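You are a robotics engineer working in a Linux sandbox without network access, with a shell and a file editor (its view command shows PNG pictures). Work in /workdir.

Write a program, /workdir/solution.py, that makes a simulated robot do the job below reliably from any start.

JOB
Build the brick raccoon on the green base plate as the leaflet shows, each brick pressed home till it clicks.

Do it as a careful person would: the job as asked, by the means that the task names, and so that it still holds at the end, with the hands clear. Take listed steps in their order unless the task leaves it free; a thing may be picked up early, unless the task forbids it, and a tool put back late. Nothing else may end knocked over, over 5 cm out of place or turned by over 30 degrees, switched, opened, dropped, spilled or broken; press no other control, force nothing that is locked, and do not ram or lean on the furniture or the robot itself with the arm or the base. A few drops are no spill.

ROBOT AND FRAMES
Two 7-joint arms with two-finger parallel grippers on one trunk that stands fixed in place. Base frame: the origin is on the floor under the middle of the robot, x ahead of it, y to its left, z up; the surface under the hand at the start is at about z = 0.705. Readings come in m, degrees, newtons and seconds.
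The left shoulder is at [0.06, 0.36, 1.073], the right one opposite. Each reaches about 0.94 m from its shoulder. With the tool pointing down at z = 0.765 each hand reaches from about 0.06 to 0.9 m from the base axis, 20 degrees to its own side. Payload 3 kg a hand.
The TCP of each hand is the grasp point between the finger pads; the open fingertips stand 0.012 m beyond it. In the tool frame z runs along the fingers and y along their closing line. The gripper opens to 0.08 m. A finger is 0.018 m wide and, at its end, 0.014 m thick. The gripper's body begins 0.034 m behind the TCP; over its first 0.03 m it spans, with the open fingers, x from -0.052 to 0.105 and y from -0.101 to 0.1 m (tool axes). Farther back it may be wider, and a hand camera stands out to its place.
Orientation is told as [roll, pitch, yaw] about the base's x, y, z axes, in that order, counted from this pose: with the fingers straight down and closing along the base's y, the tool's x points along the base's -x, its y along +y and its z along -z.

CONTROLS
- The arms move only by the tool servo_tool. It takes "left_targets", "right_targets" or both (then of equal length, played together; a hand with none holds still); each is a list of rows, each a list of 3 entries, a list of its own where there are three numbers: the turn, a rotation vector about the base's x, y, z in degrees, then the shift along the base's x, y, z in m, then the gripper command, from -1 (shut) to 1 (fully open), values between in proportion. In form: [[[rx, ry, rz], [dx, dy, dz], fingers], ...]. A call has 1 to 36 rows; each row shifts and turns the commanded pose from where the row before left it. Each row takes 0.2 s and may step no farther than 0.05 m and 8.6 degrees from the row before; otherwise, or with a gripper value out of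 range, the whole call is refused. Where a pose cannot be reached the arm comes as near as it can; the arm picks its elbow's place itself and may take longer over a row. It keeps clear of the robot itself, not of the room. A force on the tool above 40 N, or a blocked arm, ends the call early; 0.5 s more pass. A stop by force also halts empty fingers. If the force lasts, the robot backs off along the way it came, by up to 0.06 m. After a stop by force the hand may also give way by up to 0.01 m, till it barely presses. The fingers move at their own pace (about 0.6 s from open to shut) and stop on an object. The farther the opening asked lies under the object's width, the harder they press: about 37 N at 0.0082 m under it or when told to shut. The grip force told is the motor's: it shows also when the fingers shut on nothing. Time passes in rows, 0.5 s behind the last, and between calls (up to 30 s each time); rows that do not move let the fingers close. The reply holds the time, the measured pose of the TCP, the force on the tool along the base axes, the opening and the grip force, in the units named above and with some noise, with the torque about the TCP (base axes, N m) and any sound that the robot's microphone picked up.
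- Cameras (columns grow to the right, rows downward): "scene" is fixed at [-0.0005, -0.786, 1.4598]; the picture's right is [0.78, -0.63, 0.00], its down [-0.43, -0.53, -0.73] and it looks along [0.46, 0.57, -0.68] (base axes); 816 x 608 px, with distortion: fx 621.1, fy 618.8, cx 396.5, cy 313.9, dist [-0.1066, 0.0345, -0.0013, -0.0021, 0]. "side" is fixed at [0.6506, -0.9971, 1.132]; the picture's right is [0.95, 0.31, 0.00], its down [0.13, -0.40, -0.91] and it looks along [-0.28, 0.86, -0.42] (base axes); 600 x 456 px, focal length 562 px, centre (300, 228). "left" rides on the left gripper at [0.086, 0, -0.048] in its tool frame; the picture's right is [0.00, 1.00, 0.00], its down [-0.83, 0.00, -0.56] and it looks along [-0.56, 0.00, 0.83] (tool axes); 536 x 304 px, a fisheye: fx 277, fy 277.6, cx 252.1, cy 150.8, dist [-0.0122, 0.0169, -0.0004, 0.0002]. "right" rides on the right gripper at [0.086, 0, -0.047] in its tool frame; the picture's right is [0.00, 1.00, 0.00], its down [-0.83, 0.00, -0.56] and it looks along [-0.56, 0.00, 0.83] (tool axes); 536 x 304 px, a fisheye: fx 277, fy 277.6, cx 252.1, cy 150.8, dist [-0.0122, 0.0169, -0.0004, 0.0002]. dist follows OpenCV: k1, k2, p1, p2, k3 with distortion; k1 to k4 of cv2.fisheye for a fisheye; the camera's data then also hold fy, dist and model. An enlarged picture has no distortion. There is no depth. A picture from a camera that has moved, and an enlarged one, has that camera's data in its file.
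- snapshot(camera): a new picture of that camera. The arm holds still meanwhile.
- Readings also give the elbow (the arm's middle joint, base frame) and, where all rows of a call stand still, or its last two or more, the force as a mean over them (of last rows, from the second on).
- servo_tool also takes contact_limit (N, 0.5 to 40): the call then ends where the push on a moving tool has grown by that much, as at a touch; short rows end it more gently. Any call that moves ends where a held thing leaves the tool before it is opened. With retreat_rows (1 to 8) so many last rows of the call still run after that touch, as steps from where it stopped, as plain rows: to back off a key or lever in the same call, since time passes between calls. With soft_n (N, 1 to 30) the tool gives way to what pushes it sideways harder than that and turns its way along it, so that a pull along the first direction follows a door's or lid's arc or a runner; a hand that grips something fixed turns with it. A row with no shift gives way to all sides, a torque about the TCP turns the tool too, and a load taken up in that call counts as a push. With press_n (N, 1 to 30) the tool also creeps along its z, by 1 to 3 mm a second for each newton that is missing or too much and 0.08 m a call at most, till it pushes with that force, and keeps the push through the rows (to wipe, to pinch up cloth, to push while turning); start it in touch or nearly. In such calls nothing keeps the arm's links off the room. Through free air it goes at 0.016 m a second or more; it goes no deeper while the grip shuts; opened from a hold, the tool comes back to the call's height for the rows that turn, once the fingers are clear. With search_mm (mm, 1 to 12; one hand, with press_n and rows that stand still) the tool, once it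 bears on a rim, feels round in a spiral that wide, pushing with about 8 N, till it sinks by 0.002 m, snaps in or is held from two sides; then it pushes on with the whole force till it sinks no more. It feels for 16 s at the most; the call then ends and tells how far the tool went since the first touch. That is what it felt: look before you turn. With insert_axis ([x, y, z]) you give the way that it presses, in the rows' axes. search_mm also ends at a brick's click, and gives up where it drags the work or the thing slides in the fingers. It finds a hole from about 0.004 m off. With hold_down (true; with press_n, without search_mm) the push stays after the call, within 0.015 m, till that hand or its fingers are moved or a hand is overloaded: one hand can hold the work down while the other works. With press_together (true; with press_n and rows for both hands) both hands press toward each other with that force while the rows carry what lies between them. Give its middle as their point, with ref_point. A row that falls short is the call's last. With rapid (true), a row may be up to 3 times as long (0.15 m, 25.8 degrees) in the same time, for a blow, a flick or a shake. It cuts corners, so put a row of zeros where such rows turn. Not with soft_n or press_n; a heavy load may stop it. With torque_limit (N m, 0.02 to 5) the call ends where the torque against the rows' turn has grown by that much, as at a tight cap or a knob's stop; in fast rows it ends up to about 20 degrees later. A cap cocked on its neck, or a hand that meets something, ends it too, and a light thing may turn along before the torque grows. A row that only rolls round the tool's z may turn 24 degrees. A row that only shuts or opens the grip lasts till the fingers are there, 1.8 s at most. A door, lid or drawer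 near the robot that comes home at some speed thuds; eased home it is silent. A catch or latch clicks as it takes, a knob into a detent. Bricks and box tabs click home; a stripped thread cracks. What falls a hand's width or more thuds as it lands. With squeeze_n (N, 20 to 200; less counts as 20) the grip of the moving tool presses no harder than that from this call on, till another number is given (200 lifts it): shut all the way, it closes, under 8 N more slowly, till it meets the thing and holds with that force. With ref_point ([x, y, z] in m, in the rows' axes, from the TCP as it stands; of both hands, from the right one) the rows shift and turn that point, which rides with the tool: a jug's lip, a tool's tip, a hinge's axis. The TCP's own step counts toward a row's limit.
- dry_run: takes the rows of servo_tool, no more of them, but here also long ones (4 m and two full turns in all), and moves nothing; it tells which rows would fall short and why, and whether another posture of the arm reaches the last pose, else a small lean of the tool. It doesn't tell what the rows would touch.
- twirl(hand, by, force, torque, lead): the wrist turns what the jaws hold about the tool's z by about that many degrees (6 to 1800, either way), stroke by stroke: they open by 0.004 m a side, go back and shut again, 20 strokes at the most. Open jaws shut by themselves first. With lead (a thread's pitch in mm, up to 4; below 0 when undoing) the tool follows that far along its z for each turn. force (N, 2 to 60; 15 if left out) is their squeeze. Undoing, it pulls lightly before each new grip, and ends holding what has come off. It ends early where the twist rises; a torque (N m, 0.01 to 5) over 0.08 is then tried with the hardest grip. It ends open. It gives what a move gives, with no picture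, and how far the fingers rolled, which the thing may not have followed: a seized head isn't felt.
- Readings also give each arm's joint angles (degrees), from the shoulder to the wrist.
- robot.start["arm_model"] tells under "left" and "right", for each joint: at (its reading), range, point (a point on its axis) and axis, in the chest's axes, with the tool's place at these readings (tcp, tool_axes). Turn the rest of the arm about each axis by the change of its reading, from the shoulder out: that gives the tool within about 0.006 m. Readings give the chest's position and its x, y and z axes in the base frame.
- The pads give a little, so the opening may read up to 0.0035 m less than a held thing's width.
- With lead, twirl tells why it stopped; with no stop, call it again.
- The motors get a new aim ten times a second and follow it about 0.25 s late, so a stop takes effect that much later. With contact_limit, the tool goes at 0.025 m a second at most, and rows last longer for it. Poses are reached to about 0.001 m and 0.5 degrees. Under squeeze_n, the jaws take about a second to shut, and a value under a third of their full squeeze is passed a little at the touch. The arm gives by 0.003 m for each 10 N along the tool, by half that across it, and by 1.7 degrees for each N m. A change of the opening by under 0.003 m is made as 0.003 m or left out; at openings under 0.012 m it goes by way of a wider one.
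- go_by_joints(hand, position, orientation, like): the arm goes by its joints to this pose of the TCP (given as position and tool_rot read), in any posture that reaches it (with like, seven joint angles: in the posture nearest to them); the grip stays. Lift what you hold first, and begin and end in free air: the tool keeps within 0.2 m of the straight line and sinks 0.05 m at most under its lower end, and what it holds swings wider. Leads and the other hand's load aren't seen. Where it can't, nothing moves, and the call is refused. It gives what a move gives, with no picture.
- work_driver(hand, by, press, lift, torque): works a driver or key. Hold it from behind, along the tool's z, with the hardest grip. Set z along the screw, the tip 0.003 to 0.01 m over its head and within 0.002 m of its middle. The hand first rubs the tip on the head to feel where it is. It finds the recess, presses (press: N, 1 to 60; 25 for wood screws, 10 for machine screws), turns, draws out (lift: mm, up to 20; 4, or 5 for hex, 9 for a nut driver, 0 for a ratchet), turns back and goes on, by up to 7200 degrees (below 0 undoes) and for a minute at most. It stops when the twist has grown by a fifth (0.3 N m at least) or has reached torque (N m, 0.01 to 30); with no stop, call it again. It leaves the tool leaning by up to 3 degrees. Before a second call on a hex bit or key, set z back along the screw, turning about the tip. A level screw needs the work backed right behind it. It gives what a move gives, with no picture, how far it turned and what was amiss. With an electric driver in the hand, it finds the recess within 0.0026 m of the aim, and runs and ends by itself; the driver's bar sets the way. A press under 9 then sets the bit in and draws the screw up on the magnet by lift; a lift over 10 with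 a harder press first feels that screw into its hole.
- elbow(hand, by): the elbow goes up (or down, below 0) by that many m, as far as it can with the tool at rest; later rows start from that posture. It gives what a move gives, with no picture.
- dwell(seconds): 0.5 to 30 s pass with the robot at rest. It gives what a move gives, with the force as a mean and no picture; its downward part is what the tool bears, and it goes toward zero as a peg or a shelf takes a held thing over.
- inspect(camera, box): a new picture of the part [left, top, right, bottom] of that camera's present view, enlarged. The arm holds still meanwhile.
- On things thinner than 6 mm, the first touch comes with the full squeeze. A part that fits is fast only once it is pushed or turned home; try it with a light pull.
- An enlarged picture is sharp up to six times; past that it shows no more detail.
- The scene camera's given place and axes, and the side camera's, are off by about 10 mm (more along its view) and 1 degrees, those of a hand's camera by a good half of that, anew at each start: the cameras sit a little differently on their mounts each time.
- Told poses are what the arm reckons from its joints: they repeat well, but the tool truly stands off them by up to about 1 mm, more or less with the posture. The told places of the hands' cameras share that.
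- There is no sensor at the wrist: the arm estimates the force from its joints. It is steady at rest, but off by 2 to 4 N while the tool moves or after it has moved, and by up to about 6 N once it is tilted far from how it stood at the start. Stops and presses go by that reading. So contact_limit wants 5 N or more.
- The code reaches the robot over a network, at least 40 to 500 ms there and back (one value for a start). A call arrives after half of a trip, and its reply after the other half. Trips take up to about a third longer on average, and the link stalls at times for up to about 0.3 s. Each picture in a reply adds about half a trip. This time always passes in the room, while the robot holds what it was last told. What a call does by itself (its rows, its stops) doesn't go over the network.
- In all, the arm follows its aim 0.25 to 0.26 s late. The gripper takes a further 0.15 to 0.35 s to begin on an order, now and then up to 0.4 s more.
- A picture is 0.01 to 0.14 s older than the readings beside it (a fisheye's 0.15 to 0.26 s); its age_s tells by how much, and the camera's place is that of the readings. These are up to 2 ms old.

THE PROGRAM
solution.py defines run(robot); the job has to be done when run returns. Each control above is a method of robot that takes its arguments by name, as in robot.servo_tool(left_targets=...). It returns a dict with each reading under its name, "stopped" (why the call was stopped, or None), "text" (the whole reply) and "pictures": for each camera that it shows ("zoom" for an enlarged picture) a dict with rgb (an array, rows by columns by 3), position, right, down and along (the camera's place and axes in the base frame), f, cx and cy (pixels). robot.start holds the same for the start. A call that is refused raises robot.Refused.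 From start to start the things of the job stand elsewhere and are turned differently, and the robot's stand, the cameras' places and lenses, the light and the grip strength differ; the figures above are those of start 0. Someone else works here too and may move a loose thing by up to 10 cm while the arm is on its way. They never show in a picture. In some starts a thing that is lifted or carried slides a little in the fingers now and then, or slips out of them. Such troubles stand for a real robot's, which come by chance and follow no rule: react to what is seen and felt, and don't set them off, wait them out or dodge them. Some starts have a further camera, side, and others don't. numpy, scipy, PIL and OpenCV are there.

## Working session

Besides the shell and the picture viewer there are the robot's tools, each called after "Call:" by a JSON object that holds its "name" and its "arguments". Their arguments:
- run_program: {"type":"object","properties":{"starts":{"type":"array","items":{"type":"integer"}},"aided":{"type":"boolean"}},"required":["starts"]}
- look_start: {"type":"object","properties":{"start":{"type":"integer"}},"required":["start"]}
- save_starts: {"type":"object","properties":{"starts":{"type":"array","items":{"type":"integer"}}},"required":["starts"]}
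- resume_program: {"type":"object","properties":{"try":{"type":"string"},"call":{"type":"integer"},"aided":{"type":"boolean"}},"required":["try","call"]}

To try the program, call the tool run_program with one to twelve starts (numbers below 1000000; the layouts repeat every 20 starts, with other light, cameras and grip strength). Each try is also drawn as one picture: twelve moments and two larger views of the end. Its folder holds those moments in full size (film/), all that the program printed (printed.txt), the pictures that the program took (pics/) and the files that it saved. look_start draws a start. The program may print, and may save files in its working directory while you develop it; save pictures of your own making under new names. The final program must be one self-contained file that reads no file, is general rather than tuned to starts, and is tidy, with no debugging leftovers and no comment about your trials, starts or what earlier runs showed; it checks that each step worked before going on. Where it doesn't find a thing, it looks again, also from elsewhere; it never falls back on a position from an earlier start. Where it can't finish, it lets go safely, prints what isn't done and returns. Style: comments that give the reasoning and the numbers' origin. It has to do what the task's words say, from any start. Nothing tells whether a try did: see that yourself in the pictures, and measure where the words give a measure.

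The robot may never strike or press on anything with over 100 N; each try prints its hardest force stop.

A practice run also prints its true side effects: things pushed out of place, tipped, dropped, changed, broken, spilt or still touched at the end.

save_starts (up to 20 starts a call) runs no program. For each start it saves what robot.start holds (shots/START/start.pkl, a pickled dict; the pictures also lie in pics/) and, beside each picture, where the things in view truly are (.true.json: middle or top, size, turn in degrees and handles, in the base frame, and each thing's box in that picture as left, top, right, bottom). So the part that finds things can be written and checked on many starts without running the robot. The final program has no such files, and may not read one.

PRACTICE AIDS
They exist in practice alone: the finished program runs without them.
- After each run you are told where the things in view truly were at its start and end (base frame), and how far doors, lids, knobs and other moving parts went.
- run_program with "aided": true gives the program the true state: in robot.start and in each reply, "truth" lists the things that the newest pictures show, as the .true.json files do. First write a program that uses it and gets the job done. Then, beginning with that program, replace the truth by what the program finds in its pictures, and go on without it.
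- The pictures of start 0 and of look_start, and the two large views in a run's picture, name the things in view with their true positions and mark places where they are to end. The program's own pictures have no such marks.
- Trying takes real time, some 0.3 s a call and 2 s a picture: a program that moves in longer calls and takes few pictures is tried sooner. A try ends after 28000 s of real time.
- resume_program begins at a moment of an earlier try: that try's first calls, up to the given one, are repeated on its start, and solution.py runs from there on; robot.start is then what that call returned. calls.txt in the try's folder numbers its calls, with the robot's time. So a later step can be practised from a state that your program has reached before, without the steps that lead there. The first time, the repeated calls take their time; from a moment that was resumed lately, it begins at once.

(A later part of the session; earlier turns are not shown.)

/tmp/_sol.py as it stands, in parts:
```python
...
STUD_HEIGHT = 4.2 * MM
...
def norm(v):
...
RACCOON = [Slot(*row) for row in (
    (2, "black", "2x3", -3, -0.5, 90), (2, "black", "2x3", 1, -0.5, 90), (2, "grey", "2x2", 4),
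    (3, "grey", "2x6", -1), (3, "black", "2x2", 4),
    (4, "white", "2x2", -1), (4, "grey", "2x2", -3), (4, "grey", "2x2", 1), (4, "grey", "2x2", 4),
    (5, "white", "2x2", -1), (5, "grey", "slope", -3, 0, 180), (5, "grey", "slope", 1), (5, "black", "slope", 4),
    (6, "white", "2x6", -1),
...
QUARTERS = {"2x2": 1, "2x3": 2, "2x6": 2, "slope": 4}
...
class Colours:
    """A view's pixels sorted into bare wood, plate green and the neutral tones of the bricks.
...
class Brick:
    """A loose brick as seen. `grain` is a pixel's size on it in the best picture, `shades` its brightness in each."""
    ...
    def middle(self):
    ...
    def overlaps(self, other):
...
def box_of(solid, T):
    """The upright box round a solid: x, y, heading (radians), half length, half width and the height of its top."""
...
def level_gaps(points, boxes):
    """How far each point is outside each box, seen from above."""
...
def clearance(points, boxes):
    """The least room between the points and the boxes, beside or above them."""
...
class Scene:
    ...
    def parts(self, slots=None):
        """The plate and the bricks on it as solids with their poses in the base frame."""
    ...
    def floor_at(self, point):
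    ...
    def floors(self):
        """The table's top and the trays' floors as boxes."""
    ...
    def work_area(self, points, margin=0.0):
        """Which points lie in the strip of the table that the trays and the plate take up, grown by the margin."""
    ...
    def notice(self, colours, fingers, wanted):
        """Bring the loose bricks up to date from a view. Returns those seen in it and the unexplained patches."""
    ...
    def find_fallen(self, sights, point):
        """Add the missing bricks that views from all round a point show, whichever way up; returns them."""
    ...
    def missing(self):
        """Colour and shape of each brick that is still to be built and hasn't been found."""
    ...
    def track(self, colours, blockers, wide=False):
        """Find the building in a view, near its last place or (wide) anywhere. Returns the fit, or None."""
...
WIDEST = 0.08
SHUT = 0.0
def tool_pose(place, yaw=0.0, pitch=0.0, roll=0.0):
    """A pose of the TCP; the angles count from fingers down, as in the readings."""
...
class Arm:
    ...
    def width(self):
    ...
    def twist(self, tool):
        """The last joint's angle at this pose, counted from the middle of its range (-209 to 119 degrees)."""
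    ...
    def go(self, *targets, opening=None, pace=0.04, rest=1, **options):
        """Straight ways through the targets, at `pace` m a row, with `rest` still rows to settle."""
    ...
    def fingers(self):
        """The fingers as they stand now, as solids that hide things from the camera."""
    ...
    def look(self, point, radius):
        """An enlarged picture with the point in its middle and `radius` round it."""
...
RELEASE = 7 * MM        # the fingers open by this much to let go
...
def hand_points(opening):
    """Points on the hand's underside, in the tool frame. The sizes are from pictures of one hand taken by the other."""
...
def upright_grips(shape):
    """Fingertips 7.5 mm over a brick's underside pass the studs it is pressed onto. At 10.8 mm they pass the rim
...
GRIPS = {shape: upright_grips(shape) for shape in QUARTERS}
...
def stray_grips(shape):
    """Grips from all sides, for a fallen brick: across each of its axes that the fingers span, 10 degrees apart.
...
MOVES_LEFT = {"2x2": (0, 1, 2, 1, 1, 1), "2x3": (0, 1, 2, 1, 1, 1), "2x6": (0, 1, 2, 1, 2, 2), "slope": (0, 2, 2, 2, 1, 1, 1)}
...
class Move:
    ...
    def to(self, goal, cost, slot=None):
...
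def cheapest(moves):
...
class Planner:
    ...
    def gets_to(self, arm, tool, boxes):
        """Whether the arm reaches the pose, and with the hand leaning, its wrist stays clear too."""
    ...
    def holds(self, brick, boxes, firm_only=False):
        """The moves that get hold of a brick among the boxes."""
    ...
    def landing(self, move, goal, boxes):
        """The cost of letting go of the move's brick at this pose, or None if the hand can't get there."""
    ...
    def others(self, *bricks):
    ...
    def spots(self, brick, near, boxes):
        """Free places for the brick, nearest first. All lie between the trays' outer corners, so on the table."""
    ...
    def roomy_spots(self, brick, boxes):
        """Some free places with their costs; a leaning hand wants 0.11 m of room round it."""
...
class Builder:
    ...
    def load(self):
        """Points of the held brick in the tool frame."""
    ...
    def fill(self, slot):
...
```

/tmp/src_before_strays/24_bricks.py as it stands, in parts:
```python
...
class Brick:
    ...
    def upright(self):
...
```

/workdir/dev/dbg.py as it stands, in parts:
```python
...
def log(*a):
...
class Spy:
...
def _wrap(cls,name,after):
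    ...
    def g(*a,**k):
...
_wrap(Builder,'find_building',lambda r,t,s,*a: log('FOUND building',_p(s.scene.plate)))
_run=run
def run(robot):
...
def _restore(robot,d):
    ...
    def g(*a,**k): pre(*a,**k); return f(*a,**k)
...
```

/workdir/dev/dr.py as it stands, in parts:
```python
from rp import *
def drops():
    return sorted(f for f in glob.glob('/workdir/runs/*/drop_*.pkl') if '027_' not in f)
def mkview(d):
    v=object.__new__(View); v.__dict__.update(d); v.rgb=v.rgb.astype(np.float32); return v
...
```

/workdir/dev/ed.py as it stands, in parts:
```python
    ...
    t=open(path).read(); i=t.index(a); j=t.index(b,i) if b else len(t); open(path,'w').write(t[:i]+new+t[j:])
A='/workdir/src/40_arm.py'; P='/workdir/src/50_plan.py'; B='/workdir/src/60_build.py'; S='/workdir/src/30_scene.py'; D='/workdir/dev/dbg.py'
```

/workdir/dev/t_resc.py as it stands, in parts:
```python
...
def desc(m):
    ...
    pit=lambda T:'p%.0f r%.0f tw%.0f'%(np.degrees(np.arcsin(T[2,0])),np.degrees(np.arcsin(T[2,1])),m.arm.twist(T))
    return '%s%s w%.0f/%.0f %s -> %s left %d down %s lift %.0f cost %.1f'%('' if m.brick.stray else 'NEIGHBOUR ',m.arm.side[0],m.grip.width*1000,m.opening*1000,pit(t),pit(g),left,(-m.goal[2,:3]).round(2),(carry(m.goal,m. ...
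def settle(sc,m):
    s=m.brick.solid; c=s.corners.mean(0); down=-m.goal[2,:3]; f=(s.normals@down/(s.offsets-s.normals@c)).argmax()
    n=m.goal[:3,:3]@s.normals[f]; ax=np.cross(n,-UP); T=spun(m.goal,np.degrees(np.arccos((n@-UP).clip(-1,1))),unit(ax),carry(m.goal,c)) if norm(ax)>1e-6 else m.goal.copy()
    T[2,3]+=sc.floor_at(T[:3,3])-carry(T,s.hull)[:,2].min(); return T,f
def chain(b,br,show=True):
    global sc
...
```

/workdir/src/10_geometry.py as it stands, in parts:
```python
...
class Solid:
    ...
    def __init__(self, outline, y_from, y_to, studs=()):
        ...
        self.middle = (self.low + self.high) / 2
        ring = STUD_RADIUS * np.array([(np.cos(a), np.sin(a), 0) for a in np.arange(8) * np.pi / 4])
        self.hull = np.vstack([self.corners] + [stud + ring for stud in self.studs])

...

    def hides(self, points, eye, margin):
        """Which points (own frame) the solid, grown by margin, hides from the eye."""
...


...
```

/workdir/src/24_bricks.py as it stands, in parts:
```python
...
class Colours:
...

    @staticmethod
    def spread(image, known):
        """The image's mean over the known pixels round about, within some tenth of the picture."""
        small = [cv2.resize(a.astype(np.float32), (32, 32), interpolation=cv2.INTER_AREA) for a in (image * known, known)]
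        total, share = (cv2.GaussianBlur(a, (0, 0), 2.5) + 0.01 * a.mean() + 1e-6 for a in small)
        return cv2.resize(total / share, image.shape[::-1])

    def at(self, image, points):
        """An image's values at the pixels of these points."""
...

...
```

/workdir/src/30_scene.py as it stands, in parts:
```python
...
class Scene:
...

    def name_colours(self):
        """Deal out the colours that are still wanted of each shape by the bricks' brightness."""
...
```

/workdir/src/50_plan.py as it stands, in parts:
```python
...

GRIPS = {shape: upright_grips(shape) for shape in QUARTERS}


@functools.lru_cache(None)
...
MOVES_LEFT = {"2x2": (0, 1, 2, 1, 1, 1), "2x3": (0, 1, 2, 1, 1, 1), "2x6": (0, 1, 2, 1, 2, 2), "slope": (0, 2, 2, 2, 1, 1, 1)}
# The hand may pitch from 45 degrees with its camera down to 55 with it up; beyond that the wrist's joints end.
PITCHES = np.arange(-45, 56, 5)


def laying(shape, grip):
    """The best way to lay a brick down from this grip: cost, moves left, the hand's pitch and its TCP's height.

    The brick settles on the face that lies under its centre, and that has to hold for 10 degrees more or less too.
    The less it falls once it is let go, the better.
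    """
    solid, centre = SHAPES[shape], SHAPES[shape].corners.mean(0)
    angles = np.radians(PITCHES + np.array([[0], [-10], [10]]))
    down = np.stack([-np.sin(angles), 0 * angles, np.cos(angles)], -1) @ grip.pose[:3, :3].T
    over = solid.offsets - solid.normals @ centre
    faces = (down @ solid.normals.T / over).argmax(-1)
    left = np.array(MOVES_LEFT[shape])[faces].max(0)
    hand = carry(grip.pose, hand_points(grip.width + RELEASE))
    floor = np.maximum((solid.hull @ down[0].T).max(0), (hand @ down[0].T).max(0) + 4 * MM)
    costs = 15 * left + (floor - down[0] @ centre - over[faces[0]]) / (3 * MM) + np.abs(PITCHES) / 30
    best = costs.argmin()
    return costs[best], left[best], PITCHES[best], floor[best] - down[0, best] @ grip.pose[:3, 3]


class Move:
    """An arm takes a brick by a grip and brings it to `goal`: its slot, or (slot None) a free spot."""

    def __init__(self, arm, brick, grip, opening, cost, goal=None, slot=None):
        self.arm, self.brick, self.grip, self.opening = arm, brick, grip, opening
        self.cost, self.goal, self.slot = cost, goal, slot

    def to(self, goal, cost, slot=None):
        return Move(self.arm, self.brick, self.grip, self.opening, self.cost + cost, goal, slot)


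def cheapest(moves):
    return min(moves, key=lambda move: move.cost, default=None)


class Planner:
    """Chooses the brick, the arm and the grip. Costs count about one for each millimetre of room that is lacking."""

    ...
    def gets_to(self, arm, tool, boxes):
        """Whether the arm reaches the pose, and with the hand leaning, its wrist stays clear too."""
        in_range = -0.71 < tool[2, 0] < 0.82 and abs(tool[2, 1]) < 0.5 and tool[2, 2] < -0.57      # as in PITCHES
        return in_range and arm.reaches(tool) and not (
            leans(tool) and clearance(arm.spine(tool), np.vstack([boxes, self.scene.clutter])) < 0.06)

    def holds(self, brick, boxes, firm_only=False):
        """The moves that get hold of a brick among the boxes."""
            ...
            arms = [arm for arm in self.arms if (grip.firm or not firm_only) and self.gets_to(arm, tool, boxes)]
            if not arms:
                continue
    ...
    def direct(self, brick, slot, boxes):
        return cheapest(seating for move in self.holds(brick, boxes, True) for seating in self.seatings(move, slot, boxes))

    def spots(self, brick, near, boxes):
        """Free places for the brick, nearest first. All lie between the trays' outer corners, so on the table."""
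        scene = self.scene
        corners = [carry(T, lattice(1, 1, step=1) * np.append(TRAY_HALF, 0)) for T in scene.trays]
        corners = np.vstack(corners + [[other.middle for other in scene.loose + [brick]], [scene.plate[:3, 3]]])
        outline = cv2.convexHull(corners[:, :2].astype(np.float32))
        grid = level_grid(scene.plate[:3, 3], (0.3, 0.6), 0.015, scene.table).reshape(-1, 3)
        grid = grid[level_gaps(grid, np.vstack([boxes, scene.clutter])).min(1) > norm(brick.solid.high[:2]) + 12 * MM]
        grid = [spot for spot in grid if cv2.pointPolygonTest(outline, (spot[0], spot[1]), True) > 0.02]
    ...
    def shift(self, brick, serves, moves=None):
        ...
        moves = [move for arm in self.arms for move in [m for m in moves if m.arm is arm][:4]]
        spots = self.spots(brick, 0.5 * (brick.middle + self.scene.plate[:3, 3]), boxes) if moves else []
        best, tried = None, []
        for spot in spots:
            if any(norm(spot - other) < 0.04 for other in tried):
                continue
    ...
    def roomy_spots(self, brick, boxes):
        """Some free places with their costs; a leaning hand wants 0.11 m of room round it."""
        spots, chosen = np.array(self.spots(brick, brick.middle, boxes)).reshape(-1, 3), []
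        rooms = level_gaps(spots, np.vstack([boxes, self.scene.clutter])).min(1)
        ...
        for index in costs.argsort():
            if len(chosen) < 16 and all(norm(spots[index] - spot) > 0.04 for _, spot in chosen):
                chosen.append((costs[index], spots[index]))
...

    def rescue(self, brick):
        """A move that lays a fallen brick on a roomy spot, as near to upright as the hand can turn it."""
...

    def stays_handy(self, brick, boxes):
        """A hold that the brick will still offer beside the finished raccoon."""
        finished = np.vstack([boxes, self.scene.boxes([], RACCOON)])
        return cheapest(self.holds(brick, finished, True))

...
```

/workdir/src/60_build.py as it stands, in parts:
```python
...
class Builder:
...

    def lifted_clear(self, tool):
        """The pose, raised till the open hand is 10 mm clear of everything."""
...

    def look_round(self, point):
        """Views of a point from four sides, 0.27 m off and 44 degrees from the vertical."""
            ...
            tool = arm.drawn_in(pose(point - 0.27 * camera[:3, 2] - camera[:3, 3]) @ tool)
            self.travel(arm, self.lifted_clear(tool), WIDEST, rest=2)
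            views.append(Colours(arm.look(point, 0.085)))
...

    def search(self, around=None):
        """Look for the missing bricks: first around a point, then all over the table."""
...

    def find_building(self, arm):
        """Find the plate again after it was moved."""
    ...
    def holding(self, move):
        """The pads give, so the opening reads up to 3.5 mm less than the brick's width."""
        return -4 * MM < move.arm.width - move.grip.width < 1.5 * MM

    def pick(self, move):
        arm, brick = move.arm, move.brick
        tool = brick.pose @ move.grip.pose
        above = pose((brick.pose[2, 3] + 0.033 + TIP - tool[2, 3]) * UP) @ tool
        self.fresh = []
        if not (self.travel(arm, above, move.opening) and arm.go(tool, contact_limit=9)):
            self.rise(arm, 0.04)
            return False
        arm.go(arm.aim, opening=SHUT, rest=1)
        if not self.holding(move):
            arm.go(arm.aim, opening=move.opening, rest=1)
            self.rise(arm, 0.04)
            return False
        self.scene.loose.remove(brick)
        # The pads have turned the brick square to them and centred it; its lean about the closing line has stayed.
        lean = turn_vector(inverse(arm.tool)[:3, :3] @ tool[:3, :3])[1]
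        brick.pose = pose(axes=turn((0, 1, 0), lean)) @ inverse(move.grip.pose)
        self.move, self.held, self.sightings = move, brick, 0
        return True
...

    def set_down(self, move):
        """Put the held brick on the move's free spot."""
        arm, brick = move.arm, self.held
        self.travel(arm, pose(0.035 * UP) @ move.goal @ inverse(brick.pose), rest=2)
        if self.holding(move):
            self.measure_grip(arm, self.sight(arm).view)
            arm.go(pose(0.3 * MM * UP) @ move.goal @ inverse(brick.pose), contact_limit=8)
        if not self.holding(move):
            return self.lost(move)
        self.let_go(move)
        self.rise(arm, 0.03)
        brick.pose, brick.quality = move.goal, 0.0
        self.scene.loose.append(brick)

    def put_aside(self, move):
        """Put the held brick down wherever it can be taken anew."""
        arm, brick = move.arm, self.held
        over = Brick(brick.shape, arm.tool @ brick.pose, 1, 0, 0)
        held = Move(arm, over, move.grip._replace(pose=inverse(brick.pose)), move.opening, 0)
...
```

```bash
cd /workdir; python - <<'E'
import sys; sys.path.insert(0,'/workdir/dev')
from ed import *
G='/workdir/src/10_geometry.py'
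sub(G,'''        ring = STUD_RADIUS''','''        self.centre = self.corners.mean(0)      # within 1 mm of the centre of mass
        ring = STUD_RADIUS''')
sub(G,'''    def hides(self''','''    def face_under(self, down):
        """The face that it settles on when let go with this direction (own frame) down: the one under its centre."""
        return (down @ self.normals.T / (self.offsets - self.normals @ self.centre)).argmax(-1)

    def settled(self, T, floor):
        """Its pose once it has tipped from T onto that face."""
        normal = T[:3, :3] @ self.normals[self.face_under(-T[2, :3])]
        R = turn(unit(np.cross(UP, normal)), np.degrees(np.arccos(np.clip(-normal[2], -1, 1)))) @ T[:3, :3]
        place = carry(T, self.centre) - R @ self.centre
        return pose(np.append(place[:2], floor - (self.hull @ R[2]).min()), R)

    def hides(self''')
between(P,'# The hand may pitch from','class Move','''# The hand may pitch from 45 degrees with its camera down to 55 with it up; beyond that the wrist's joints end.
PITCHES = np.arange(-45, 56, 5)

# A way to lay a held brick down: the moves that are left then, the hand's pitch and its TCP's height over the floor.
Laying = collections.namedtuple("Laying", "cost left pitch height")


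def within_lean(tool):
    """Whether the hand's pitch is within PITCHES and its closing line within 30 degrees of level."""
    return -0.71 < tool[2, 0] < 0.82 and abs(tool[2, 1]) < 0.5 and tool[2, 2] < -0.57


def laying(shape, grip):
    """The best laying from this grip. It has to work with 10 degrees more or less too, and the less fall the better."""
    solid, angles = SHAPES[shape], np.radians(PITCHES + np.array([[0], [-10], [10]]))
    downs = np.stack([-np.sin(angles), 0 * angles, np.cos(angles)], -1) @ grip.pose[:3, :3].T
    faces, down = solid.face_under(downs), downs[0]
    left = np.array(MOVES_LEFT[shape])[faces].max(0)
    hand = carry(grip.pose, hand_points(grip.width + RELEASE))
    floor = np.maximum((solid.hull @ down.T).max(0), (hand @ down.T).max(0) + 4 * MM)
    fall = floor - solid.offsets[faces[0]] - (down - solid.normals[faces[0]]) @ solid.centre
    costs = 20 * left + fall / (1.5 * MM) + np.abs(PITCHES) / 30
    best = costs.argmin()
    return Laying(costs[best], left[best], PITCHES[best], floor[best] - down[best] @ grip.pose[:3, 3])


@functools.lru_cache(None)
def turning_grips(shape, face):
    """The best grips with which a brick that lies flat on this face can be brought nearer to upright."""
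    solid, grips = SHAPES[shape], []
    lying = solid.settled(pose(axes=Rotation.align_vectors([-UP], [solid.normals[face]])[0].as_matrix()), 0.0)
    for grip in stray_grips(shape):
        tool = lying @ grip.pose
        if within_lean(tool) and carry(tool, hand_points(grip.width))[:, 2].min() > 2 * MM:
            way = laying(shape, grip)
            if way.left < MOVES_LEFT[shape][face]:
                grips.append(grip._replace(cost=grip.cost + way.cost - 20 * way.left))
    return sorted(grips, key=lambda grip: grip.cost)[:12]


''')
sub(P,'''        in_range = -0.71 < tool[2, 0] < 0.82 and abs(tool[2, 1]) < 0.5 and tool[2, 2] < -0.57      # as in PITCHES
        return in_range and''','''        return within_lean(tool) and''')
between(P,'    def holds(self','            if not arms:','''    def holds(self, brick, boxes, grips=None):
        """The moves that get hold of a brick among the boxes, by any grip or by one of those given."""
        if grips is None:
            grips = stray_grips(brick.shape) if brick.stray else GRIPS[brick.shape]
        near = boxes[level_gaps(brick.middle[None], boxes)[0] < 0.17]
        near = np.vstack([near, self.scene.floors()]) if brick.stray else near
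        for grip in grips:
            tool = brick.pose @ grip.pose
            arms = [arm for arm in self.arms if self.gets_to(arm, tool, boxes)]
''')
sub(P,"self.holds(brick, boxes, True)","self.holds(brick, boxes, FIRM_GRIPS[brick.shape])")
sub(P,"self.holds(brick, finished, True)","self.holds(brick, finished, FIRM_GRIPS[brick.shape])")
sub(P,'''GRIPS = {shape: upright_grips(shape) for shape in QUARTERS}
''','''GRIPS = {shape: upright_grips(shape) for shape in QUARTERS}
FIRM_GRIPS = {shape: [grip for grip in grips if grip.firm] for shape, grips in GRIPS.items()}
''')
between(P,'    def rescue(self','    def stays_handy','''    def sequel(self, brick, goal, boxes):
        """The next hold on a fallen brick once it has been let go at the goal, or None."""
        there = Brick(brick.shape, brick.solid.settled(goal, self.scene.floor_at(goal[:3, 3])), 1, 0, 0)
        face = int(brick.solid.face_under(-goal[2, :3]))
        there.stray = face > 0
        return cheapest(self.holds(there, boxes, turning_grips(brick.shape, face) if there.stray else FIRM_GRIPS[brick.shape]))

    def rescue(self, brick):
        """A move that lays a fallen brick on a roomy spot, as near to upright as the hand can turn it."""
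        boxes, kinds = self.scene.boxes(self.others(brick)), collections.defaultdict(list)
        for move in self.holds(brick, boxes):
            way = laying(brick.shape, move.grip)
            lean = np.degrees(np.arccos(-(brick.pose @ move.grip.pose)[2, 2].clip(-1, 1)))
            # A little chance in the cost keeps a try that has failed from being made the same way again.
            kinds[move.arm, way.left].append((move.to(None, way.cost + lean / 30 + CHANCE.random()), way))
        choices = [choice for kind in kinds.values() for choice in sorted(kind, key=lambda choice: choice[0].cost)[:4]]
        options = []
        for (move, way), (cost, spot), lift, yaw in itertools.product(choices, self.roomy_spots(brick, boxes),
                                                                      (0, 0.012), range(0, 360, 30)):
            goal = pose(spot + (way.height + lift) * UP, yaw=yaw) @ tool_pose((0, 0, 0), 0, way.pitch) @ inverse(move.grip.pose)
            options.append(move.to(goal, cost + lift / (1.5 * MM)))
        ground, best = np.vstack([boxes, self.scene.floors()]), None
        for option in sorted(options, key=lambda option: option.cost):
            if best and best.cost < option.cost + 3:
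                break
            strain = self.landing(option, option.goal, ground)
            after = strain is not None and self.sequel(brick, option.goal, boxes)
            if after:
                best = cheapest(filter(None, (best, option.to(option.goal, strain + after.cost / 3))))
        return best

''')
E
cd dev; python - <<'E'
t=open('t_resc.py').read()
i=t.index('def settle'); j=t.index('def chain')
t=t[:i]+'''def settle(sc,m):
    s=m.brick.solid; return s.settled(m.goal,sc.floor_at(m.goal[:3,3])),s.face_under(-m.goal[2,:3])
'''+t[j:]
t=t.replace("cost %.1f'%(","cost %.1f at %s'%(").replace("*1000,m.cost)","*1000,m.cost,m.goal[:2,3].round(2))")
open('t_resc.py','w').write(t)
E
python - <<'E'
from dv import *
for s in QUARTERS:
    print(s,len(stray_grips(s)),[(f,len(turning_grips(s,f)),round(min([g.cost for g in turning_grips(s,f)]+[99]),1)) for f in range(1,len(MOVES_LEFT[s]))])
E
python t_resc.py
```

```text
2x2 3928 [(1, 12, np.float64(3.5)), (2, 12, np.float64(3.2)), (3, 12, np.float64(3.5)), (4, 12, np.float64(3.5)), (5, 12, np.float64(3.5))]
2x3 4440 [(1, 12, np.float64(4.5)), (2, 12, np.float64(2.8)), (3, 12, np.float64(4.5)), (4, 12, np.float64(3.5)), (5, 12, np.float64(3.5))]
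2x6 4712 [(1, 12, np.float64(4.4)), (2, 12, np.float64(2.5)), (3, 12, np.float64(4.4)), (4, 12, np.float64(2.2)), (5, 12, np.float64(2.2))]
slope 2216 [(1, 1, np.float64(20.0)), (2, 1, np.float64(20.0)), (3, 1, np.float64(20.0)), (4, 12, np.float64(3.5)), (5, 12, np.float64(5.6)), (6, 12, np.float64(5.6))]
0 2x2 [ 0.24 -0.29 -0.93]
     l w32/41 p-17 r14 tw-5 -> p0 r0 tw65 left 0 down [-0. -0. -1.] lift 0 cost 5.4 at [0.61 0.15] cpu 1.0
1 slope [ 0.66 -0.    0.75]
     NEIGHBOUR r w32/38 p0 r0 tw-64 -> p0 r0 tw-75 left 0 down [-0. -0. -1.] lift 0 cost 0.9 at [0.68 0.  ] cpu 0.5
     r w32/41 p1 r-0 tw57 -> p-0 r0 tw-85 left 2 down [ 0.64 -0.    0.77] lift 0 cost 51.2 at [ 0.67 -0.26] cpu 1.0
     r w32/41 p52 r-0 tw95 -> p-40 r0 tw-25 left 0 down [ 0.77 -0.   -0.64] lift 17 cost 23.7 at [ 0.67 -0.25] cpu 0.4
2 slope [-0.79 -0.01  0.62]
     l w32/41 p28 r-0 tw-63 -> p-10 r0 tw122 left 1 down [-1. -0. -0.] lift 0 cost 30.8 at [0.63 0.18] cpu 0.2
     l w32/41 p-20 r0 tw-59 -> p45 r0 tw-119 left 0 down [-0.42 -0.   -0.91] lift 0 cost 13.8 at [ 0.65 -0.25] cpu 0.6
3 2x6 [ 0.   -0.31 -0.95]
     NEIGHBOUR l w32/41 p0 r0 tw-34 -> p0 r0 tw26 left 0 down [-0. -0. -1.] lift 0 cost 0.5 at [0.66 0.2 ] cpu 1.2
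     l w32/38 p-0 r-18 tw25 -> p0 r0 tw47 left 0 down [ 0. -0. -1.] lift 0 cost 5.3 at [0.72 0.33] cpu 0.2
4 2x2 [-0.01  1.   -0.  ]
     r w32/41 p-30 r0 tw-87 -> p50 r0 tw5 left 0 down [-0.    0.17 -0.98] lift 0 cost 8.7 at [ 0.66 -0.26] cpu 0.5
7 2x6 [-0. -1. -0.]
     NEIGHBOUR l w32/41 p0 r0 tw85 -> p0 r0 tw80 left 0 down [-0. -0. -1.] lift 0 cost 0.5 at [0.55 0.06] cpu 1.6
     r w24/32 p50 r0 tw92 -> p-40 r0 tw-80 left 1 down [ 1. -0. -0.] lift 0 cost 27.3 at [ 0.51 -0.06] cpu 1.5
     l w32/41 p-40 r-0 tw-3 -> p50 r0 tw-92 left 0 down [-0. -0. -1.] lift 2 cost 8.3 at [ 0.54 -0.05] cpu 1.4
8 2x2 [ 0.  1. -0.]
     l w32/41 p50 r0 tw-12 -> p-25 r0 tw59 left 0 down [-0.    0.26 -0.97] lift 0 cost 8.3 at [0.56 0.24] cpu 1.0
10 2x2 [-0.01 -0.    1.  ]
     r w32/38 p-19 r0 tw79 -> p55 r0 tw61 left 1 down [-0.97 -0.    0.26] lift 0 cost 31.6 at [ 0.65 -0.21] cpu 0.5
     r w32/41 p-10 r-0 tw62 -> p45 r0 tw35 left 0 down [-0.57 -0.   -0.82] lift -0 cost 11.9 at [ 0.65 -0.26] cpu 0.7
11 2x3 [-0.   -0.01 -1.  ]
     r w32/41 p-0 r0 tw-33 -> p0 r0 tw-82 left 0 down [ 0. -0. -1.] lift 1 cost 4.9 at [0.55 0.01] cpu 1.0
12 2x6 [-0.    0.27  0.96]
     l w32/41 p0 r-16 tw74 -> p0 r0 tw88 left 2 down [-0. -0.  1.] lift 0 cost 48.8 at [0.72 0.21] cpu 0.5
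     l w32/41 p0 r0 tw88 -> p0 r0 tw88 left 2 down [-0. -0.  1.] lift 0 cost 46.5 at [0.72 0.21] cpu 0.8
     l w32/41 p0 r0 tw88 -> p0 r0 tw88 left 2 down [-0. -0.  1.] lift 0 cost 46.2 at [0.72 0.21] cpu 0.6
     l w32/41 p0 r0 tw88 -> p0 r0 tw88 left 2 down [-0. -0.  1.] lift 0 cost 46.5 at [0.72 0.21] cpu 0.6
     l w32/41 p0 r0 tw88 -> p0 r0 tw88 left 2 down [-0. -0.  1.] lift 0 cost 46.3 at [0.72 0.2 ] cpu 0.6
13 2x2 [ 1.    0.01 -0.01]
     r w32/41 p-29 r0 tw120 -> p50 r0 tw-81 left 0 down [ 0.17 -0.   -0.98] lift 0 cost 8.4 at [ 0.51 -0.03] cpu 0.5
14 2x3 [ 0. -0.  1.]
     r w32/36 p-30 r0 tw-4 -> p55 r0 tw-81 left 1 down [-1.   -0.    0.09] lift 0 cost 31.8 at [ 0.51 -0.03] cpu 0.4
     l w32/41 p-40 r0 tw87 -> p45 r0 tw86 left 0 down [-0.09 -0.   -1.  ] lift 0 cost 6.6 at [ 0.5  -0.03] cpu 1.1
15 slope [-0. -1. -0.]
     l w32/41 p-30 r-0 tw43 -> p35 r0 tw86 left 0 down [-0.   -0.42 -0.91] lift 0 cost 11.0 at [ 0.5  -0.03] cpu 0.3
16 2x2 [ 0. -1. -0.]
     l w32/41 p50 r-0 tw-75 -> p-25 r0 tw85 left 0 down [-0.   -0.26 -0.97] lift 0 cost 9.2 at [ 0.53 -0.03] cpu 0.8
```

```bash
cd /workdir/dev; cat > z1.py <<'E'
from t_resc import *
n=12
f=drops()[n]; d=loaddrop(f); b=d['b']; sc=b.scene; br=Brick(d['shape'],poses[f],1,0,0); br.stray=True; pl=b.planner
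sc.loose=[o for o in sc.loose if not o.overlaps(br)]+[br]
m=pl.rescue(br); br.pose=settle(sc,m)[0]; boxes=sc.boxes(pl.others(br))
print(br.pose.round(3)); s=pl.sequel(br,br.pose,boxes); print(s.cost,s.grip.pose.round(3),laying('2x6',s.grip))
L=[(laying('2x6',m.grip),m) for m in pl.holds(br,boxes)]
print(len(L),[(l,round(m.cost,1)) for l,m in L if l.left<2][:5])
E
python z1.py
```

```text
[[-0.866 -0.5    0.     0.716]
 [-0.5    0.866  0.     0.202]
 [ 0.     0.    -1.     0.734]
 [ 0.     0.     0.     1.   ]]
2.4660734642153557 [[-0.643 -0.    -0.766  0.015]
 [ 0.    -1.     0.     0.   ]
 [-0.766 -0.     0.643  0.001]
 [ 0.     0.     0.     1.   ]] Laying(cost=np.float64(21.333333333333332), left=np.int64(1), pitch=np.int64(-40), height=np.float64(0.06239626665871387))
418 [(Laying(cost=np.float64(21.333333333333332), left=np.int64(1), pitch=np.int64(-40), height=np.float64(0.06239626665871387)), 1.1), (Laying(cost=np.float64(21.333333333333332), left=np.int64(1), pitch=np.int64(-40), height=np.float64(0.06739626665871387)), 1.2), (Laying(cost=np.float64(21.333333333333332), left=np.int64(1), pitch=np.int64(-40), height=np.float64(0.07239626665871386)), 1.3), (Laying(cost=np.float64(21.333333333333332), left=np.int64(1), pitch=np.int64(-40), height=np.float64(0.07739626665871387)), 2.6)]
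```

```bash
cd /workdir; python - <<'E'
import sys; sys.path.insert(0,'/workdir/dev')
from ed import *
sub(P,'''    def spots(self, brick, near, boxes):
        """Free places for the brick, nearest first. All lie between the trays' outer corners, so on the table."""
''','''    def spots(self, radius, near, boxes):
        """Places with so much room, nearest first. All lie between the trays' outer corners, so on the table."""
''')
sub(P,"[[other.middle for other in scene.loose + [brick]], [scene.plate[:3, 3]]]","[brick.middle for brick in scene.loose] + [near, scene.plate[:3, 3]]")
sub(P,"> norm(brick.solid.high[:2]) + 12 * MM]","> radius]")
sub(P,"self.spots(brick, 0.5 * (brick.middle + self.scene.plate[:3, 3]), boxes) if moves else []","self.spots(norm(brick.solid.high[:2]) + 12 * MM, 0.5 * (brick.middle + self.scene.plate[:3, 3]), boxes)")
sub(P,"        for spot in spots:\n            if any(norm(spot - other)","        for spot in spots if moves else []:\n            if any(norm(spot - other)")
sub(P,"self.spots(brick, brick.middle, boxes)","self.spots(0.035, brick.middle, boxes)")
sub(P,"len(chosen) < 16","len(chosen) < 20")
sub(P,'''        there.stray = face > 0
''','''        there.stray = face > 0
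        if level_gaps(carry(there.pose, there.solid.hull), boxes).min() < 0.012:
            return None
''')
sub(P,'''        choices = [choice for kind in kinds.values() for choice in sorted(kind, key=lambda choice: choice[0].cost)[:4]]
''','''        # To carry it off without turning it is of use only where the hand has no room to lean.
        fewest = min((left for _, left in kinds), default=0)
        choices = [choice for (_, left), kind in kinds.items() if left == fewest
                   for choice in sorted(kind, key=lambda choice: choice[0].cost)[:5]]
''')
E
cd dev; python t_resc.py | cut -c1-120 | grep -A4 "^\(12\|1 \|7\|2\)"
cat > t_syn.py <<'E'
# synthetic strays anywhere on the table, for saved states
from t_resc import *
import t_resc
rng=np.random.default_rng(int(sys.argv[1])); mode=sys.argv[2]; N=int(sys.argv[3]); res=collections.Counter()
files=sorted(glob.glob('/workdir/runs/028_*/state_*.pkl'))
while sum(res.values())<N:
    f=files[rng.integers(len(files))]; b=_restore(None,pickle.load(open(f,'rb'))); sc=b.scene; slot=RACCOON[len(sc.built)]
    c=[o for o in sc.loose if (o.colour,o.shape)==(slot.colour,slot.shape)]
    if not c: continue
    br=c[0]; br.stray=True; s=br.solid; boxes=sc.boxes(b.planner.others(br))
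    R=Rotation.random(random_state=rng).as_matrix()
    at=br.middle+rng.uniform(0,1)*(sc.plate[:3,3]-br.middle)+rng.normal(size=3)*0.03 if mode=='way' else carry(sc.plate,[rng.uniform(-.11,.11),rng.uniform(-.08,.08),0])
    on=mode!='way' and (np.abs(carry(inverse(sc.plate),at)[:2])<[.072,.04]).all()
    if mode=='plate' and not on: continue
    T=s.settled(pose(at,R),sc.table+0.0106 if on else sc.floor_at(at)); br.pose=T
    pts=carry(T,np.vstack([s.hull,s.middle])); pts=np.vstack([pts,(pts+pts[::-1])/2])
    if clearance(pts+0.001*UP,boxes)<0: continue
    face=int(s.face_under(-T[2,:3]))
    if face==0 and not on: continue
    wall=level_gaps(br.middle[None],np.array([box_of(*p) for p in sc.parts()[1:]]+[(9,9,0,0,0,0)])).min()
    t0=time.process_time(); k=chain(b,br,False); res[k]+=1
    if k<0 or k>3: print(f[14:],'built',len(sc.built),br.shape,'face',face,'on plate' if on else '','wall %.0f'%(wall*1000),'->',k,'cpu %.0f'%(time.process_time()-t0),flush=True)
print(sorted(res.items()))
E
(python t_syn.py 1 way 40 > /tmp/o1 &  python t_syn.py 2 near 40 > /tmp/o2; wait); cat /tmp/o1 /tmp/o2
```

```text
1 slope [ 0.66 -0.    0.75]
     NEIGHBOUR r w32/38 p0 r0 tw-64 -> p0 r0 tw-75 left 0 down [-0. -0. -1.] lift 0 cost 0.9 at [0.68 0.  ] cpu 0.5
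     r w32/41 p1 r-0 tw57 -> p-0 r0 tw-85 left 2 down [ 0.64 -0.    0.77] lift 0 cost 51.2 at [ 0.67 -0.26] cpu 1.2
     r w32/41 p52 r-0 tw95 -> p-40 r0 tw-25 left 0 down [ 0.77 -0.   -0.64] lift 17 cost 23.7 at [ 0.67 -0.25] cpu 0.2
2 slope [-0.79 -0.01  0.62]
     l w32/41 p28 r-0 tw-63 -> p-10 r0 tw122 left 1 down [-1. -0. -0.] lift 0 cost 30.8 at [0.63 0.18] cpu 0.2
     l w32/41 p-20 r0 tw-59 -> p45 r0 tw-119 left 0 down [-0.42 -0.   -0.91] lift 0 cost 13.8 at [ 0.65 -0.25] cpu 0.4
3 2x6 [ 0.   -0.31 -0.95]
     l w32/38 p-0 r-18 tw25 -> p0 r0 tw-70 left 0 down [ 0. -0. -1.] lift 0 cost 6.3 at [0.77 0.31] cpu 1.3
--
7 2x6 [-0. -1. -0.]
     r w24/32 p50 r0 tw92 -> p-40 r0 tw-77 left 1 down [ 1. -0. -0.] lift 0 cost 28.7 at [ 0.52 -0.09] cpu 1.9
     l w32/41 p-40 r-0 tw-2 -> p50 r0 tw-92 left 0 down [-0. -0. -1.] lift 2 cost 9.1 at [ 0.55 -0.08] cpu 1.8
8 2x2 [ 0.  1. -0.]
     l w32/41 p50 r0 tw-11 -> p-25 r0 tw59 left 0 down [-0.    0.26 -0.97] lift 0 cost 8.5 at [0.55 0.24] cpu 1.0
--
12 2x6 [-0.    0.27  0.96]
     l w32/41 p0 r-16 tw74 -> p0 r0 tw88 left 2 down [-0. -0.  1.] lift 0 cost 48.6 at [0.72 0.2 ] cpu 0.8
     l w32/41 p50 r0 tw-91 -> p-40 r0 tw-29 left 1 down [-1. -0. -0.] lift 0 cost 29.4 at [0.69 0.18] cpu 0.8
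     r w32/41 p-40 r0 tw6 -> p50 r0 tw92 left 0 down [ 0. -0. -1.] lift 2 cost 10.8 at [0.66 0.19] cpu 1.1
13 2x2 [ 1.    0.01 -0.01]Traceback (most recent call last):
  File "/workdir/dev/t_syn.py", line 7, in <module>
    f=files[rng.integers(len(files))]; b=_restore(None,pickle.load(open(f,'rb'))); sc=b.scene; slot=RACCOON[len(sc.built)]
                                         ^^^^^^^^
NameError: name '_restore' is not defined
Traceback (most recent call last):
  File "/workdir/dev/t_syn.py", line 7, in <module>
    f=files[rng.integers(len(files))]; b=_restore(None,pickle.load(open(f,'rb'))); sc=b.scene; slot=RACCOON[len(sc.built)]
                                         ^^^^^^^^
NameError: name '_restore' is not defined
```

```bash
cd /workdir/dev; sed -i 's/^import t_resc$/from rp import _restore/' t_syn.py; export OMP_NUM_THREADS=1; (timeout 550 python t_syn.py 1 way 40 > /tmp/o1 & timeout 550 python t_syn.py 2 near 40 > /tmp/o2; wait); cat /tmp/o1 /tmp/o2
```

```text
028_start137/state_399.pkl built 17 2x6 face 2  wall 61 -> -1 cpu 0
[(-1, 1), (1, 22), (2, 17)]
028_start124/state_430.pkl built 18 slope face 5  wall 59 -> -1 cpu 0
028_start135/state_290.pkl built 11 slope face 0 on plate wall 17 -> -1 cpu 0
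028_start137/state_251.pkl built 10 slope face 2  wall 43 -> -1 cpu 0
[(-1, 3), (1, 12), (2, 24), (3, 1)]
```

```bash
cd /workdir/dev; export OMP_NUM_THREADS=1; (timeout 550 python t_syn.py 3 plate 25 > /tmp/o1 & timeout 550 python t_syn.py 4 plate 25 > /tmp/o2; wait); cat /tmp/o1 /tmp/o2; cd ..; grep -h "LOST" -B3 runs/0*/log.txt | cut -c1-250 | head -20
```

```text
028_start120/state_393.pkl built 14 2x2 face 2 on plate wall 19 -> -1 cpu 0
028_start122/state_379.pkl built 15 2x2 face 3 on plate wall 29 -> -1 cpu 0
028_start123/state_210.pkl built 8 2x2 face 2 on plate wall 11 -> -1 cpu 0
028_start124/state_448.pkl built 19 slope face 4 on plate wall 10 -> -1 cpu 0
028_start124/state_327.pkl built 14 2x2 face 4 on plate wall 12 -> -1 cpu 0
[(-1, 5), (1, 12), (2, 8)]
028_start122/state_318.pkl built 12 slope face 5 on plate wall 26 -> -1 cpu 0
028_start137/state_187.pkl built 7 2x2 face 0 on plate wall 25 -> -1 cpu 0
028_start120/state_308.pkl built 11 slope face 5 on plate wall 4 -> -1 cpu 0
028_start122/state_262.pkl built 10 slope face 6 on plate wall 21 -> -1 cpu 0
028_start124/state_243.pkl built 10 slope face 0 on plate wall 24 -> -1 cpu 0
[(-1, 5), (1, 16), (2, 4)]
[110 245s]   track {} ('q 0.78', '(0.7120 0.0092 0.7045 y31.6)', 'tilt', [0.11, 0.03], 'last 0.74') cpu 1.2
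[110 245s]   notice [('grey', '2x6', 0.87, 0.72), ('grey', '2x2', 0.84, 0.7)] patches 6 missing 0 cpu 10.0
[110 245s] SEARCH done, missing 0
[110 245s] LOST handled
--
[98 353s]   notice [('black', '2x2', 0.81, 0.31)] patches 19 missing 1 cpu 25.0
[100 381s]   notice [('black', '2x2', 0.8, 0.27)] patches 23 missing 1 cpu 30.3
[100 381s] SEARCH done, missing 1
[100 381s] LOST handled
```

```bash
cd /workdir; python - <<'E'
import sys; sys.path.insert(0,'/workdir/dev')
from ed import *
between(B,'    def search(self','    def find_building','''    def study(self, point, doubted=None):
        """Look at a point from all round for the missing bricks, and for a brick there that may not stand as thought."""
        scene = self.scene
        sights = self.look_round(point)
        if doubted in scene.loose:
            scene.loose.remove(doubted)
            scene.name_colours()
        found = scene.find_fallen(sights, point)
        self.fresh += found
        if doubted and not doubted.stray and all(norm(doubted.middle - brick.middle) > 0.03 for brick in found):
            scene.loose.append(doubted)     # nothing fits better, so the sight from above stands
            scene.name_colours()

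    def search(self, around=None):
        """Look for the missing bricks: first around a point, then all over the table."""
        scene, studied = self.scene, []
        rows = [np.mean([T[0, 3] for T in scene.trays] or [scene.plate[0, 3]]) + x for x in (-0.06, 0.06)]
        points = [np.array([x, y, scene.table]) for x in rows for y in (0.0, 0.28, 0.55, -0.28, -0.55)]
        if around is not None:
            points = [around] + sorted(points, key=lambda point: norm(point - around))
        for point in points:
            arm, before = self.arm_for(point), list(scene.loose)
            colours = self.overlook(arm, point, 0.2)
            if norm((point - scene.plate[:3, 3])[:2]) < 0.15:
                scene.track(colours, arm.fingers()) or scene.track(colours, arm.fingers(), wide=True)
            seen, patches = scene.notice(colours, arm.fingers(), lambda points: scene.work_area(points, 0.07))
            # From above, a brick on its side or top can pass for an upright one, though with a poor fit.
            for brick in seen:
                if (brick.quality < 0.75 or scene.missing()) and not any(map(brick.overlaps, before)):
                    self.study(brick.middle, brick)
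            for place in sorted(patches + scene.hiding_places(), key=lambda place: norm((place - point)[:2])):
                new = all(norm(place - other) > 0.045 for other in studied)
                if scene.missing() and new and norm((place - point)[:2]) < 0.15:
                    studied.append(place)
                    self.study(place)
            if not scene.missing():
                return

    def examine(self, move):
        """Look at the move's brick and its neighbours from 0.1 m above, with the hand turned as it will grip."""
        arm, brick, scene = move.arm, move.brick, self.scene
        if arm.wound_up and arm is self.active:
            self.park(arm)
        if brick.stray:
            return self.recheck(brick)
        self.travel(arm, self.lifted_clear(pose(0.09 * UP) @ brick.pose @ move.grip.pose, scene.boxes()), move.opening, rest=2)
        colours = Colours(arm.look(brick.middle, brick.solid.high[0] + 0.065))
        seen, _ = scene.notice(colours, arm.fingers(), lambda points: np.linalg.norm(points - brick.middle, axis=-1) < 0.075)
        self.fresh += seen
        if not any(other.overlaps(brick) for other in seen):
            if brick in scene.loose:
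                scene.loose.remove(brick)
            self.search(brick.middle)

    def recheck(self, brick):
        """Study a brick that may lie any way up, and search for it if it isn't there."""
        self.study(brick.middle, brick)
        if self.scene.missing():
            self.search(brick.middle)

''')
between(B,'    def lifted_clear','    def look_round','''    @staticmethod
    def lifted_clear(tool, boxes):
        """The pose, raised till the open hand is 10 mm clear of the boxes."""
        while clearance(carry(tool, hand_points(WIDEST)), boxes) < 0.01:
            tool = pose(0.01 * UP) @ tool
        return tool

''')
sub(B,"self.travel(arm, self.lifted_clear(tool), WIDEST, rest=2)","self.travel(arm, self.lifted_clear(tool, np.vstack([self.scene.boxes(), self.scene.clutter])), WIDEST, rest=2)")
sub(B,'''        """The pads give, so the opening reads up to 3.5 mm less than the brick's width."""
        return -4 * MM < move.arm.width - move.grip.width < 1.5 * MM
''','''        """The pads give, so the opening reads up to 3.5 mm less than the brick's width; they may also miss its studs."""
        return -4 * MM - STUD_HEIGHT * move.brick.stray < move.arm.width - move.grip.width < 1.5 * MM
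''')
between(B,'    def pick(self','        self.scene.loose.remove(brick)\n        # The pads','''    def pick(self, move):
        arm, brick = move.arm, move.brick
        tool = brick.pose @ move.grip.pose
        # The fingers come down along the faces that they will hold, from 10 mm over the brick.
        upward = UP - tool[2, 1] * tool[:3, 1]
        height = carry(brick.pose, brick.solid.hull)[:, 2].max() + 0.01 - carry(tool, hand_points(move.opening))[:, 2].min()
        self.fresh = []
        there = self.travel(arm, pose(height * upward / upward[2]) @ tool, move.opening) and arm.go(tool, contact_limit=9)
        if there:
            arm.go(arm.aim, opening=SHUT)
        if not (there and self.holding(move)):
            touched = arm.width > 5 * MM
            arm.go(arm.aim, opening=move.opening)
            self.rise(arm, 0.04)
            if touched:
                self.recheck(brick)
            return False
''')
between(B,'    def set_down(self','    def put_aside','''    def set_down(self, move):
        """Put the held brick on the move's free spot."""
        arm, brick, scene = move.arm, self.held, self.scene
        self.travel(arm, pose(0.035 * UP) @ move.goal @ inverse(brick.pose), rest=2)
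        if self.holding(move):
            if not brick.stray:
                self.measure_grip(arm, self.sight(arm).view)
            arm.go(pose(0.3 * MM * UP) @ move.goal @ inverse(brick.pose), contact_limit=8)
        if not self.holding(move):
            return self.lost(move)
        self.let_go(move)
        self.rise(arm, 0.03)
        brick.pose, brick.quality = brick.solid.settled(move.goal, scene.floor_at(move.goal[:3, 3])), 0.0
        scene.loose.append(brick)
        if brick.stray:
            self.recheck(brick)

''')
sub(S,'''    def name_colours(self)''','''    def hiding_places(self):
        """Places on the plate and on the building, where a fallen brick doesn't stand out from above."""
        places = carry(self.plate, [(x, 0, 0) for x in (-0.05, 0.0, 0.05)] + list(itertools.product((-0.045, 0.045), (-0.04, 0.04), [0])))
        boxes = np.array([box_of(*part) for part in self.parts()])
        places[:, 2] = np.where(level_gaps(places, boxes) < 5 * MM, boxes[:, 5], self.table).max(1) + 0.012
        return list(places)

    def name_colours(self)''')
sub(D,"_run=run","""_wrap(Scene,'find_fallen',lambda r,t,s,sights,point: log('STUDY',point.round(3),[(b.colour,b.shape,round(b.quality,2),b.middle.round(4).tolist(),'down',(-b.pose[2,:3]).round(2).tolist(),'STRAY' if b.stray else 'stands') for b in r],'missing',s.missing(),'cpu %.0f'%t))
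def _pit(m,T): return 'p%.0f r%.0f tw%.0f'%(np.degrees(np.arcsin(T[2,0])),np.degrees(np.arcsin(T[2,1])),m.arm.twist(T))
_wrap(Planner,'rescue',lambda m,t,s,b: log('  RESCUE',m and (m.arm.side,'w%.0f/%.0f'%(m.grip.width*1000,m.opening*1000),_pit(m,b.pose@m.grip.pose),_pit(m,m.goal@m.grip.pose),'down',(-m.goal[2,:3]).round(2).tolist(),m.goal[:3,3].round(3).tolist(),'cost %.1f'%m.cost),'cpu %.0f'%t))
_run=run""")
E
grep -n "rest=1" src/60_build.py | head; ./mk.sh dev/dbg.py; grep -n "^\[\(6[0-9]\|7[0-9]\) " runs/028_start125/log.txt | cut -c1-220; sed -n 66,78p runs/028_start125/calls.txt | cut -c1-150
```

```text
67:    def travel(self, arm, goal, opening=None, rest=1):
280:        arm.go(arm.aim, opening=move.grip.width + RELEASE, rest=1)
2204 solution.py
27:[65 190s]   PRESS True taken 2x3 at (-0.6 -0.1) 2.8|8 2.7|12 2.5|15 0.2|16 0.0|20 0.0|2 drift (-0.7 -0.4)
28:[68 193s]   track {} ('q 0.85', '(0.5435 -0.0529 0.7051 y-156.3)', 'tilt', [0.01, -0.17], 'last 0.79') cpu 0.2
29:[68 193s]   finish True joined 1 built 1 
30:[68 193s] == FILL step 2: black 2x3 at stud +1
31:[68 193s] PLAN step 2: black 2x3 at stud +1 -> ('right', 'black', '2x3', '(0.4145 -0.3697 0.7096 y91.3)', 'grip', [0.0, 0.0, 19.5], 'open 41', 'cost 0.0', 'slot') cpu 0.0
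32:[70 198s]   notice [('black', '2x3', 0.92, 0.25), ('black', 'slope', 0.89, 0.26)] patches 0 missing 0 cpu 1.4
33:[70 198s] PLAN step 2: black 2x3 at stud +1 -> ('right', 'black', '2x3', '(0.4142 -0.3695 0.7093 y91.4)', 'grip', [0.0, 0.0, 19.5], 'open 41', 'cost 0.0', 'slot') cpu 0.0
34:[73 206s]   pick True w 0.031
35:[74 209s]   servo right 13 {} pos [0.5253, -0.0527, 0.7612] F [-1.5, 0.3, 0.6] w 0.0 stopped in row 13 (right hand): the held thing left the tool; the commanded pose is now the measured one
36:[76 214s]   track {} ('q 0.80', '(0.5431 -0.0527 0.7049 y-156.4)', 'tilt', [0.09, -0.06], 'last 0.71') cpu 1.2
37:[76 214s]   notice [('black', '2x2', 0.77, 0.27)] patches 3 missing 1 cpu 7.2
38:[78 225s]   track {} ('q 0.79', '(0.5431 -0.0523 0.7050 y-156.4)', 'tilt', [0.11, 0.01], 'last 0.75') cpu 1.0
39:[78 225s]   notice [] patches 4 missing 1 cpu 6.2
66 192.1 s servo_tool
67 193.4 s servo_tool
68 193.7 s inspect
69 198.2 s servo_tool
70 198.5 s inspect
71 201.9 s servo_tool
72 203.9 s servo_tool
73 206.0 s servo_tool
74 209.3 s servo_tool
75 214.4 s servo_tool
76 214.6 s inspect
77 225.2 s servo_tool
78 225.5 s inspect
```

```bash
cd /workdir; cat > dev/e_two.py <<'E'
def experiment(b):
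    for slot in RACCOON[len(b.scene.built):][:2]: b.fill(slot)
    b.park(b.active)
E
python dev/res.py 028_start125 68 dev/e_two.py; cat dev/show.sh
```

```text
#!/bin/bash
cd /workdir; awk -F'[][ ]' -v a=$2 -v b=$3 '$2>=a && $2<=b' runs/$1/log.txt runs/$1/verbose.txt | sort -s -t'[' -k2,2n | sed -e 's/  */ /g' -e 's/ cpu [0-9.]*//' -e "s/{'pushing': True}/P/" -e 's/ w 0.03.. True//' | cut -c1-${4:-200}
```

Call:
{"name": "resume_program", "arguments": {"try": "028_start125", "call": 68}}

```text
start 125: the program ran to its end; ended at 437 s after 108 calls; force stops 0; side effects: none; picture: runs/036_start125/film.png
truly, at the start (base frame, m): green base plate middle [0.543, -0.053, 0.71], turned -156.0 degrees; black two-by-three brick middle [0.54, -0.303, 0.722], turned -91.0 degrees; black two-by-three brick middle [0.414, -0.369, 0.722], turned 91.0 degrees; grey two-by-two brick middle [0.479, 0.221, 0.722], turned 87.0 degrees; grey two-by-six brick middle [0.375, -0.011, 0.717], turned 120.0 degrees; black two-by-two brick middle [0.454, 0.471, 0.717], turned -123.0 degrees; grey two-by-two brick middle [0.393, 0.443, 0.717], turned -52.0 degrees; white two-by-two brick middle [0.433, -0.553, 0.717], turned 10.0 degrees; grey two-by-two brick middle [0.472, -0.231, 0.722], turned -87.0 degrees; grey two-by-two brick middle [0.397, -0.141, 0.717], turned 149.0 degrees; grey two-by-two sloped brick middle [0.47, 0.343, 0.722], turned 135.0 degrees; white two-by-two brick middle [0.558, 0.273, 0.722], turned -103.0 degrees; grey two-by-two sloped brick middle [0.536, -0.461, 0.722], turned 48.0 degrees; black two-by-two sloped brick middle [0.473, -0.359, 0.722], turned 94.0 degrees; white two-by-six brick middle [0.542, 0.191, 0.722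], turned -89.0 degrees; black two-by-two brick middle [0.502, -0.167, 0.717], turned 50.0 degrees
truly, at the end (base frame, m): green base plate middle [0.547, -0.052, 0.71], turned -157.0 degrees; black two-by-three brick middle [0.588, -0.026, 0.723], turned -67.0 degrees; black two-by-three brick middle [0.529, -0.051, 0.723], turned 113.0 degrees; grey two-by-two brick middle [0.479, 0.221, 0.722], turned 87.0 degrees; grey two-by-six brick middle [0.375, -0.011, 0.717], turned 120.0 degrees; black two-by-two brick middle [0.454, 0.471, 0.717], turned -123.0 degrees; grey two-by-two brick middle [0.393, 0.443, 0.717], turned -52.0 degrees; white two-by-two brick middle [0.433, -0.553, 0.717], turned 10.0 degrees; grey two-by-two brick middle [0.472, -0.231, 0.722], turned -87.0 degrees; grey two-by-two brick middle [0.488, -0.077, 0.723], turned 24.0 degrees; grey two-by-two sloped brick middle [0.47, 0.343, 0.722], turned 135.0 degrees; white two-by-two brick middle [0.558, 0.273, 0.722], turned -103.0 degrees; grey two-by-two sloped brick middle [0.536, -0.461, 0.722], turned 48.0 degrees; black two-by-two sloped brick middle [0.473, -0.359, 0.722], turned 94.0 degrees; white two-by-six brick middle [0.542, 0.191, 0.722], turned -89.0 degrees; black two-by-two brick middle [0.502, -0.167, 0.717], turned 50.0 degrees
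```

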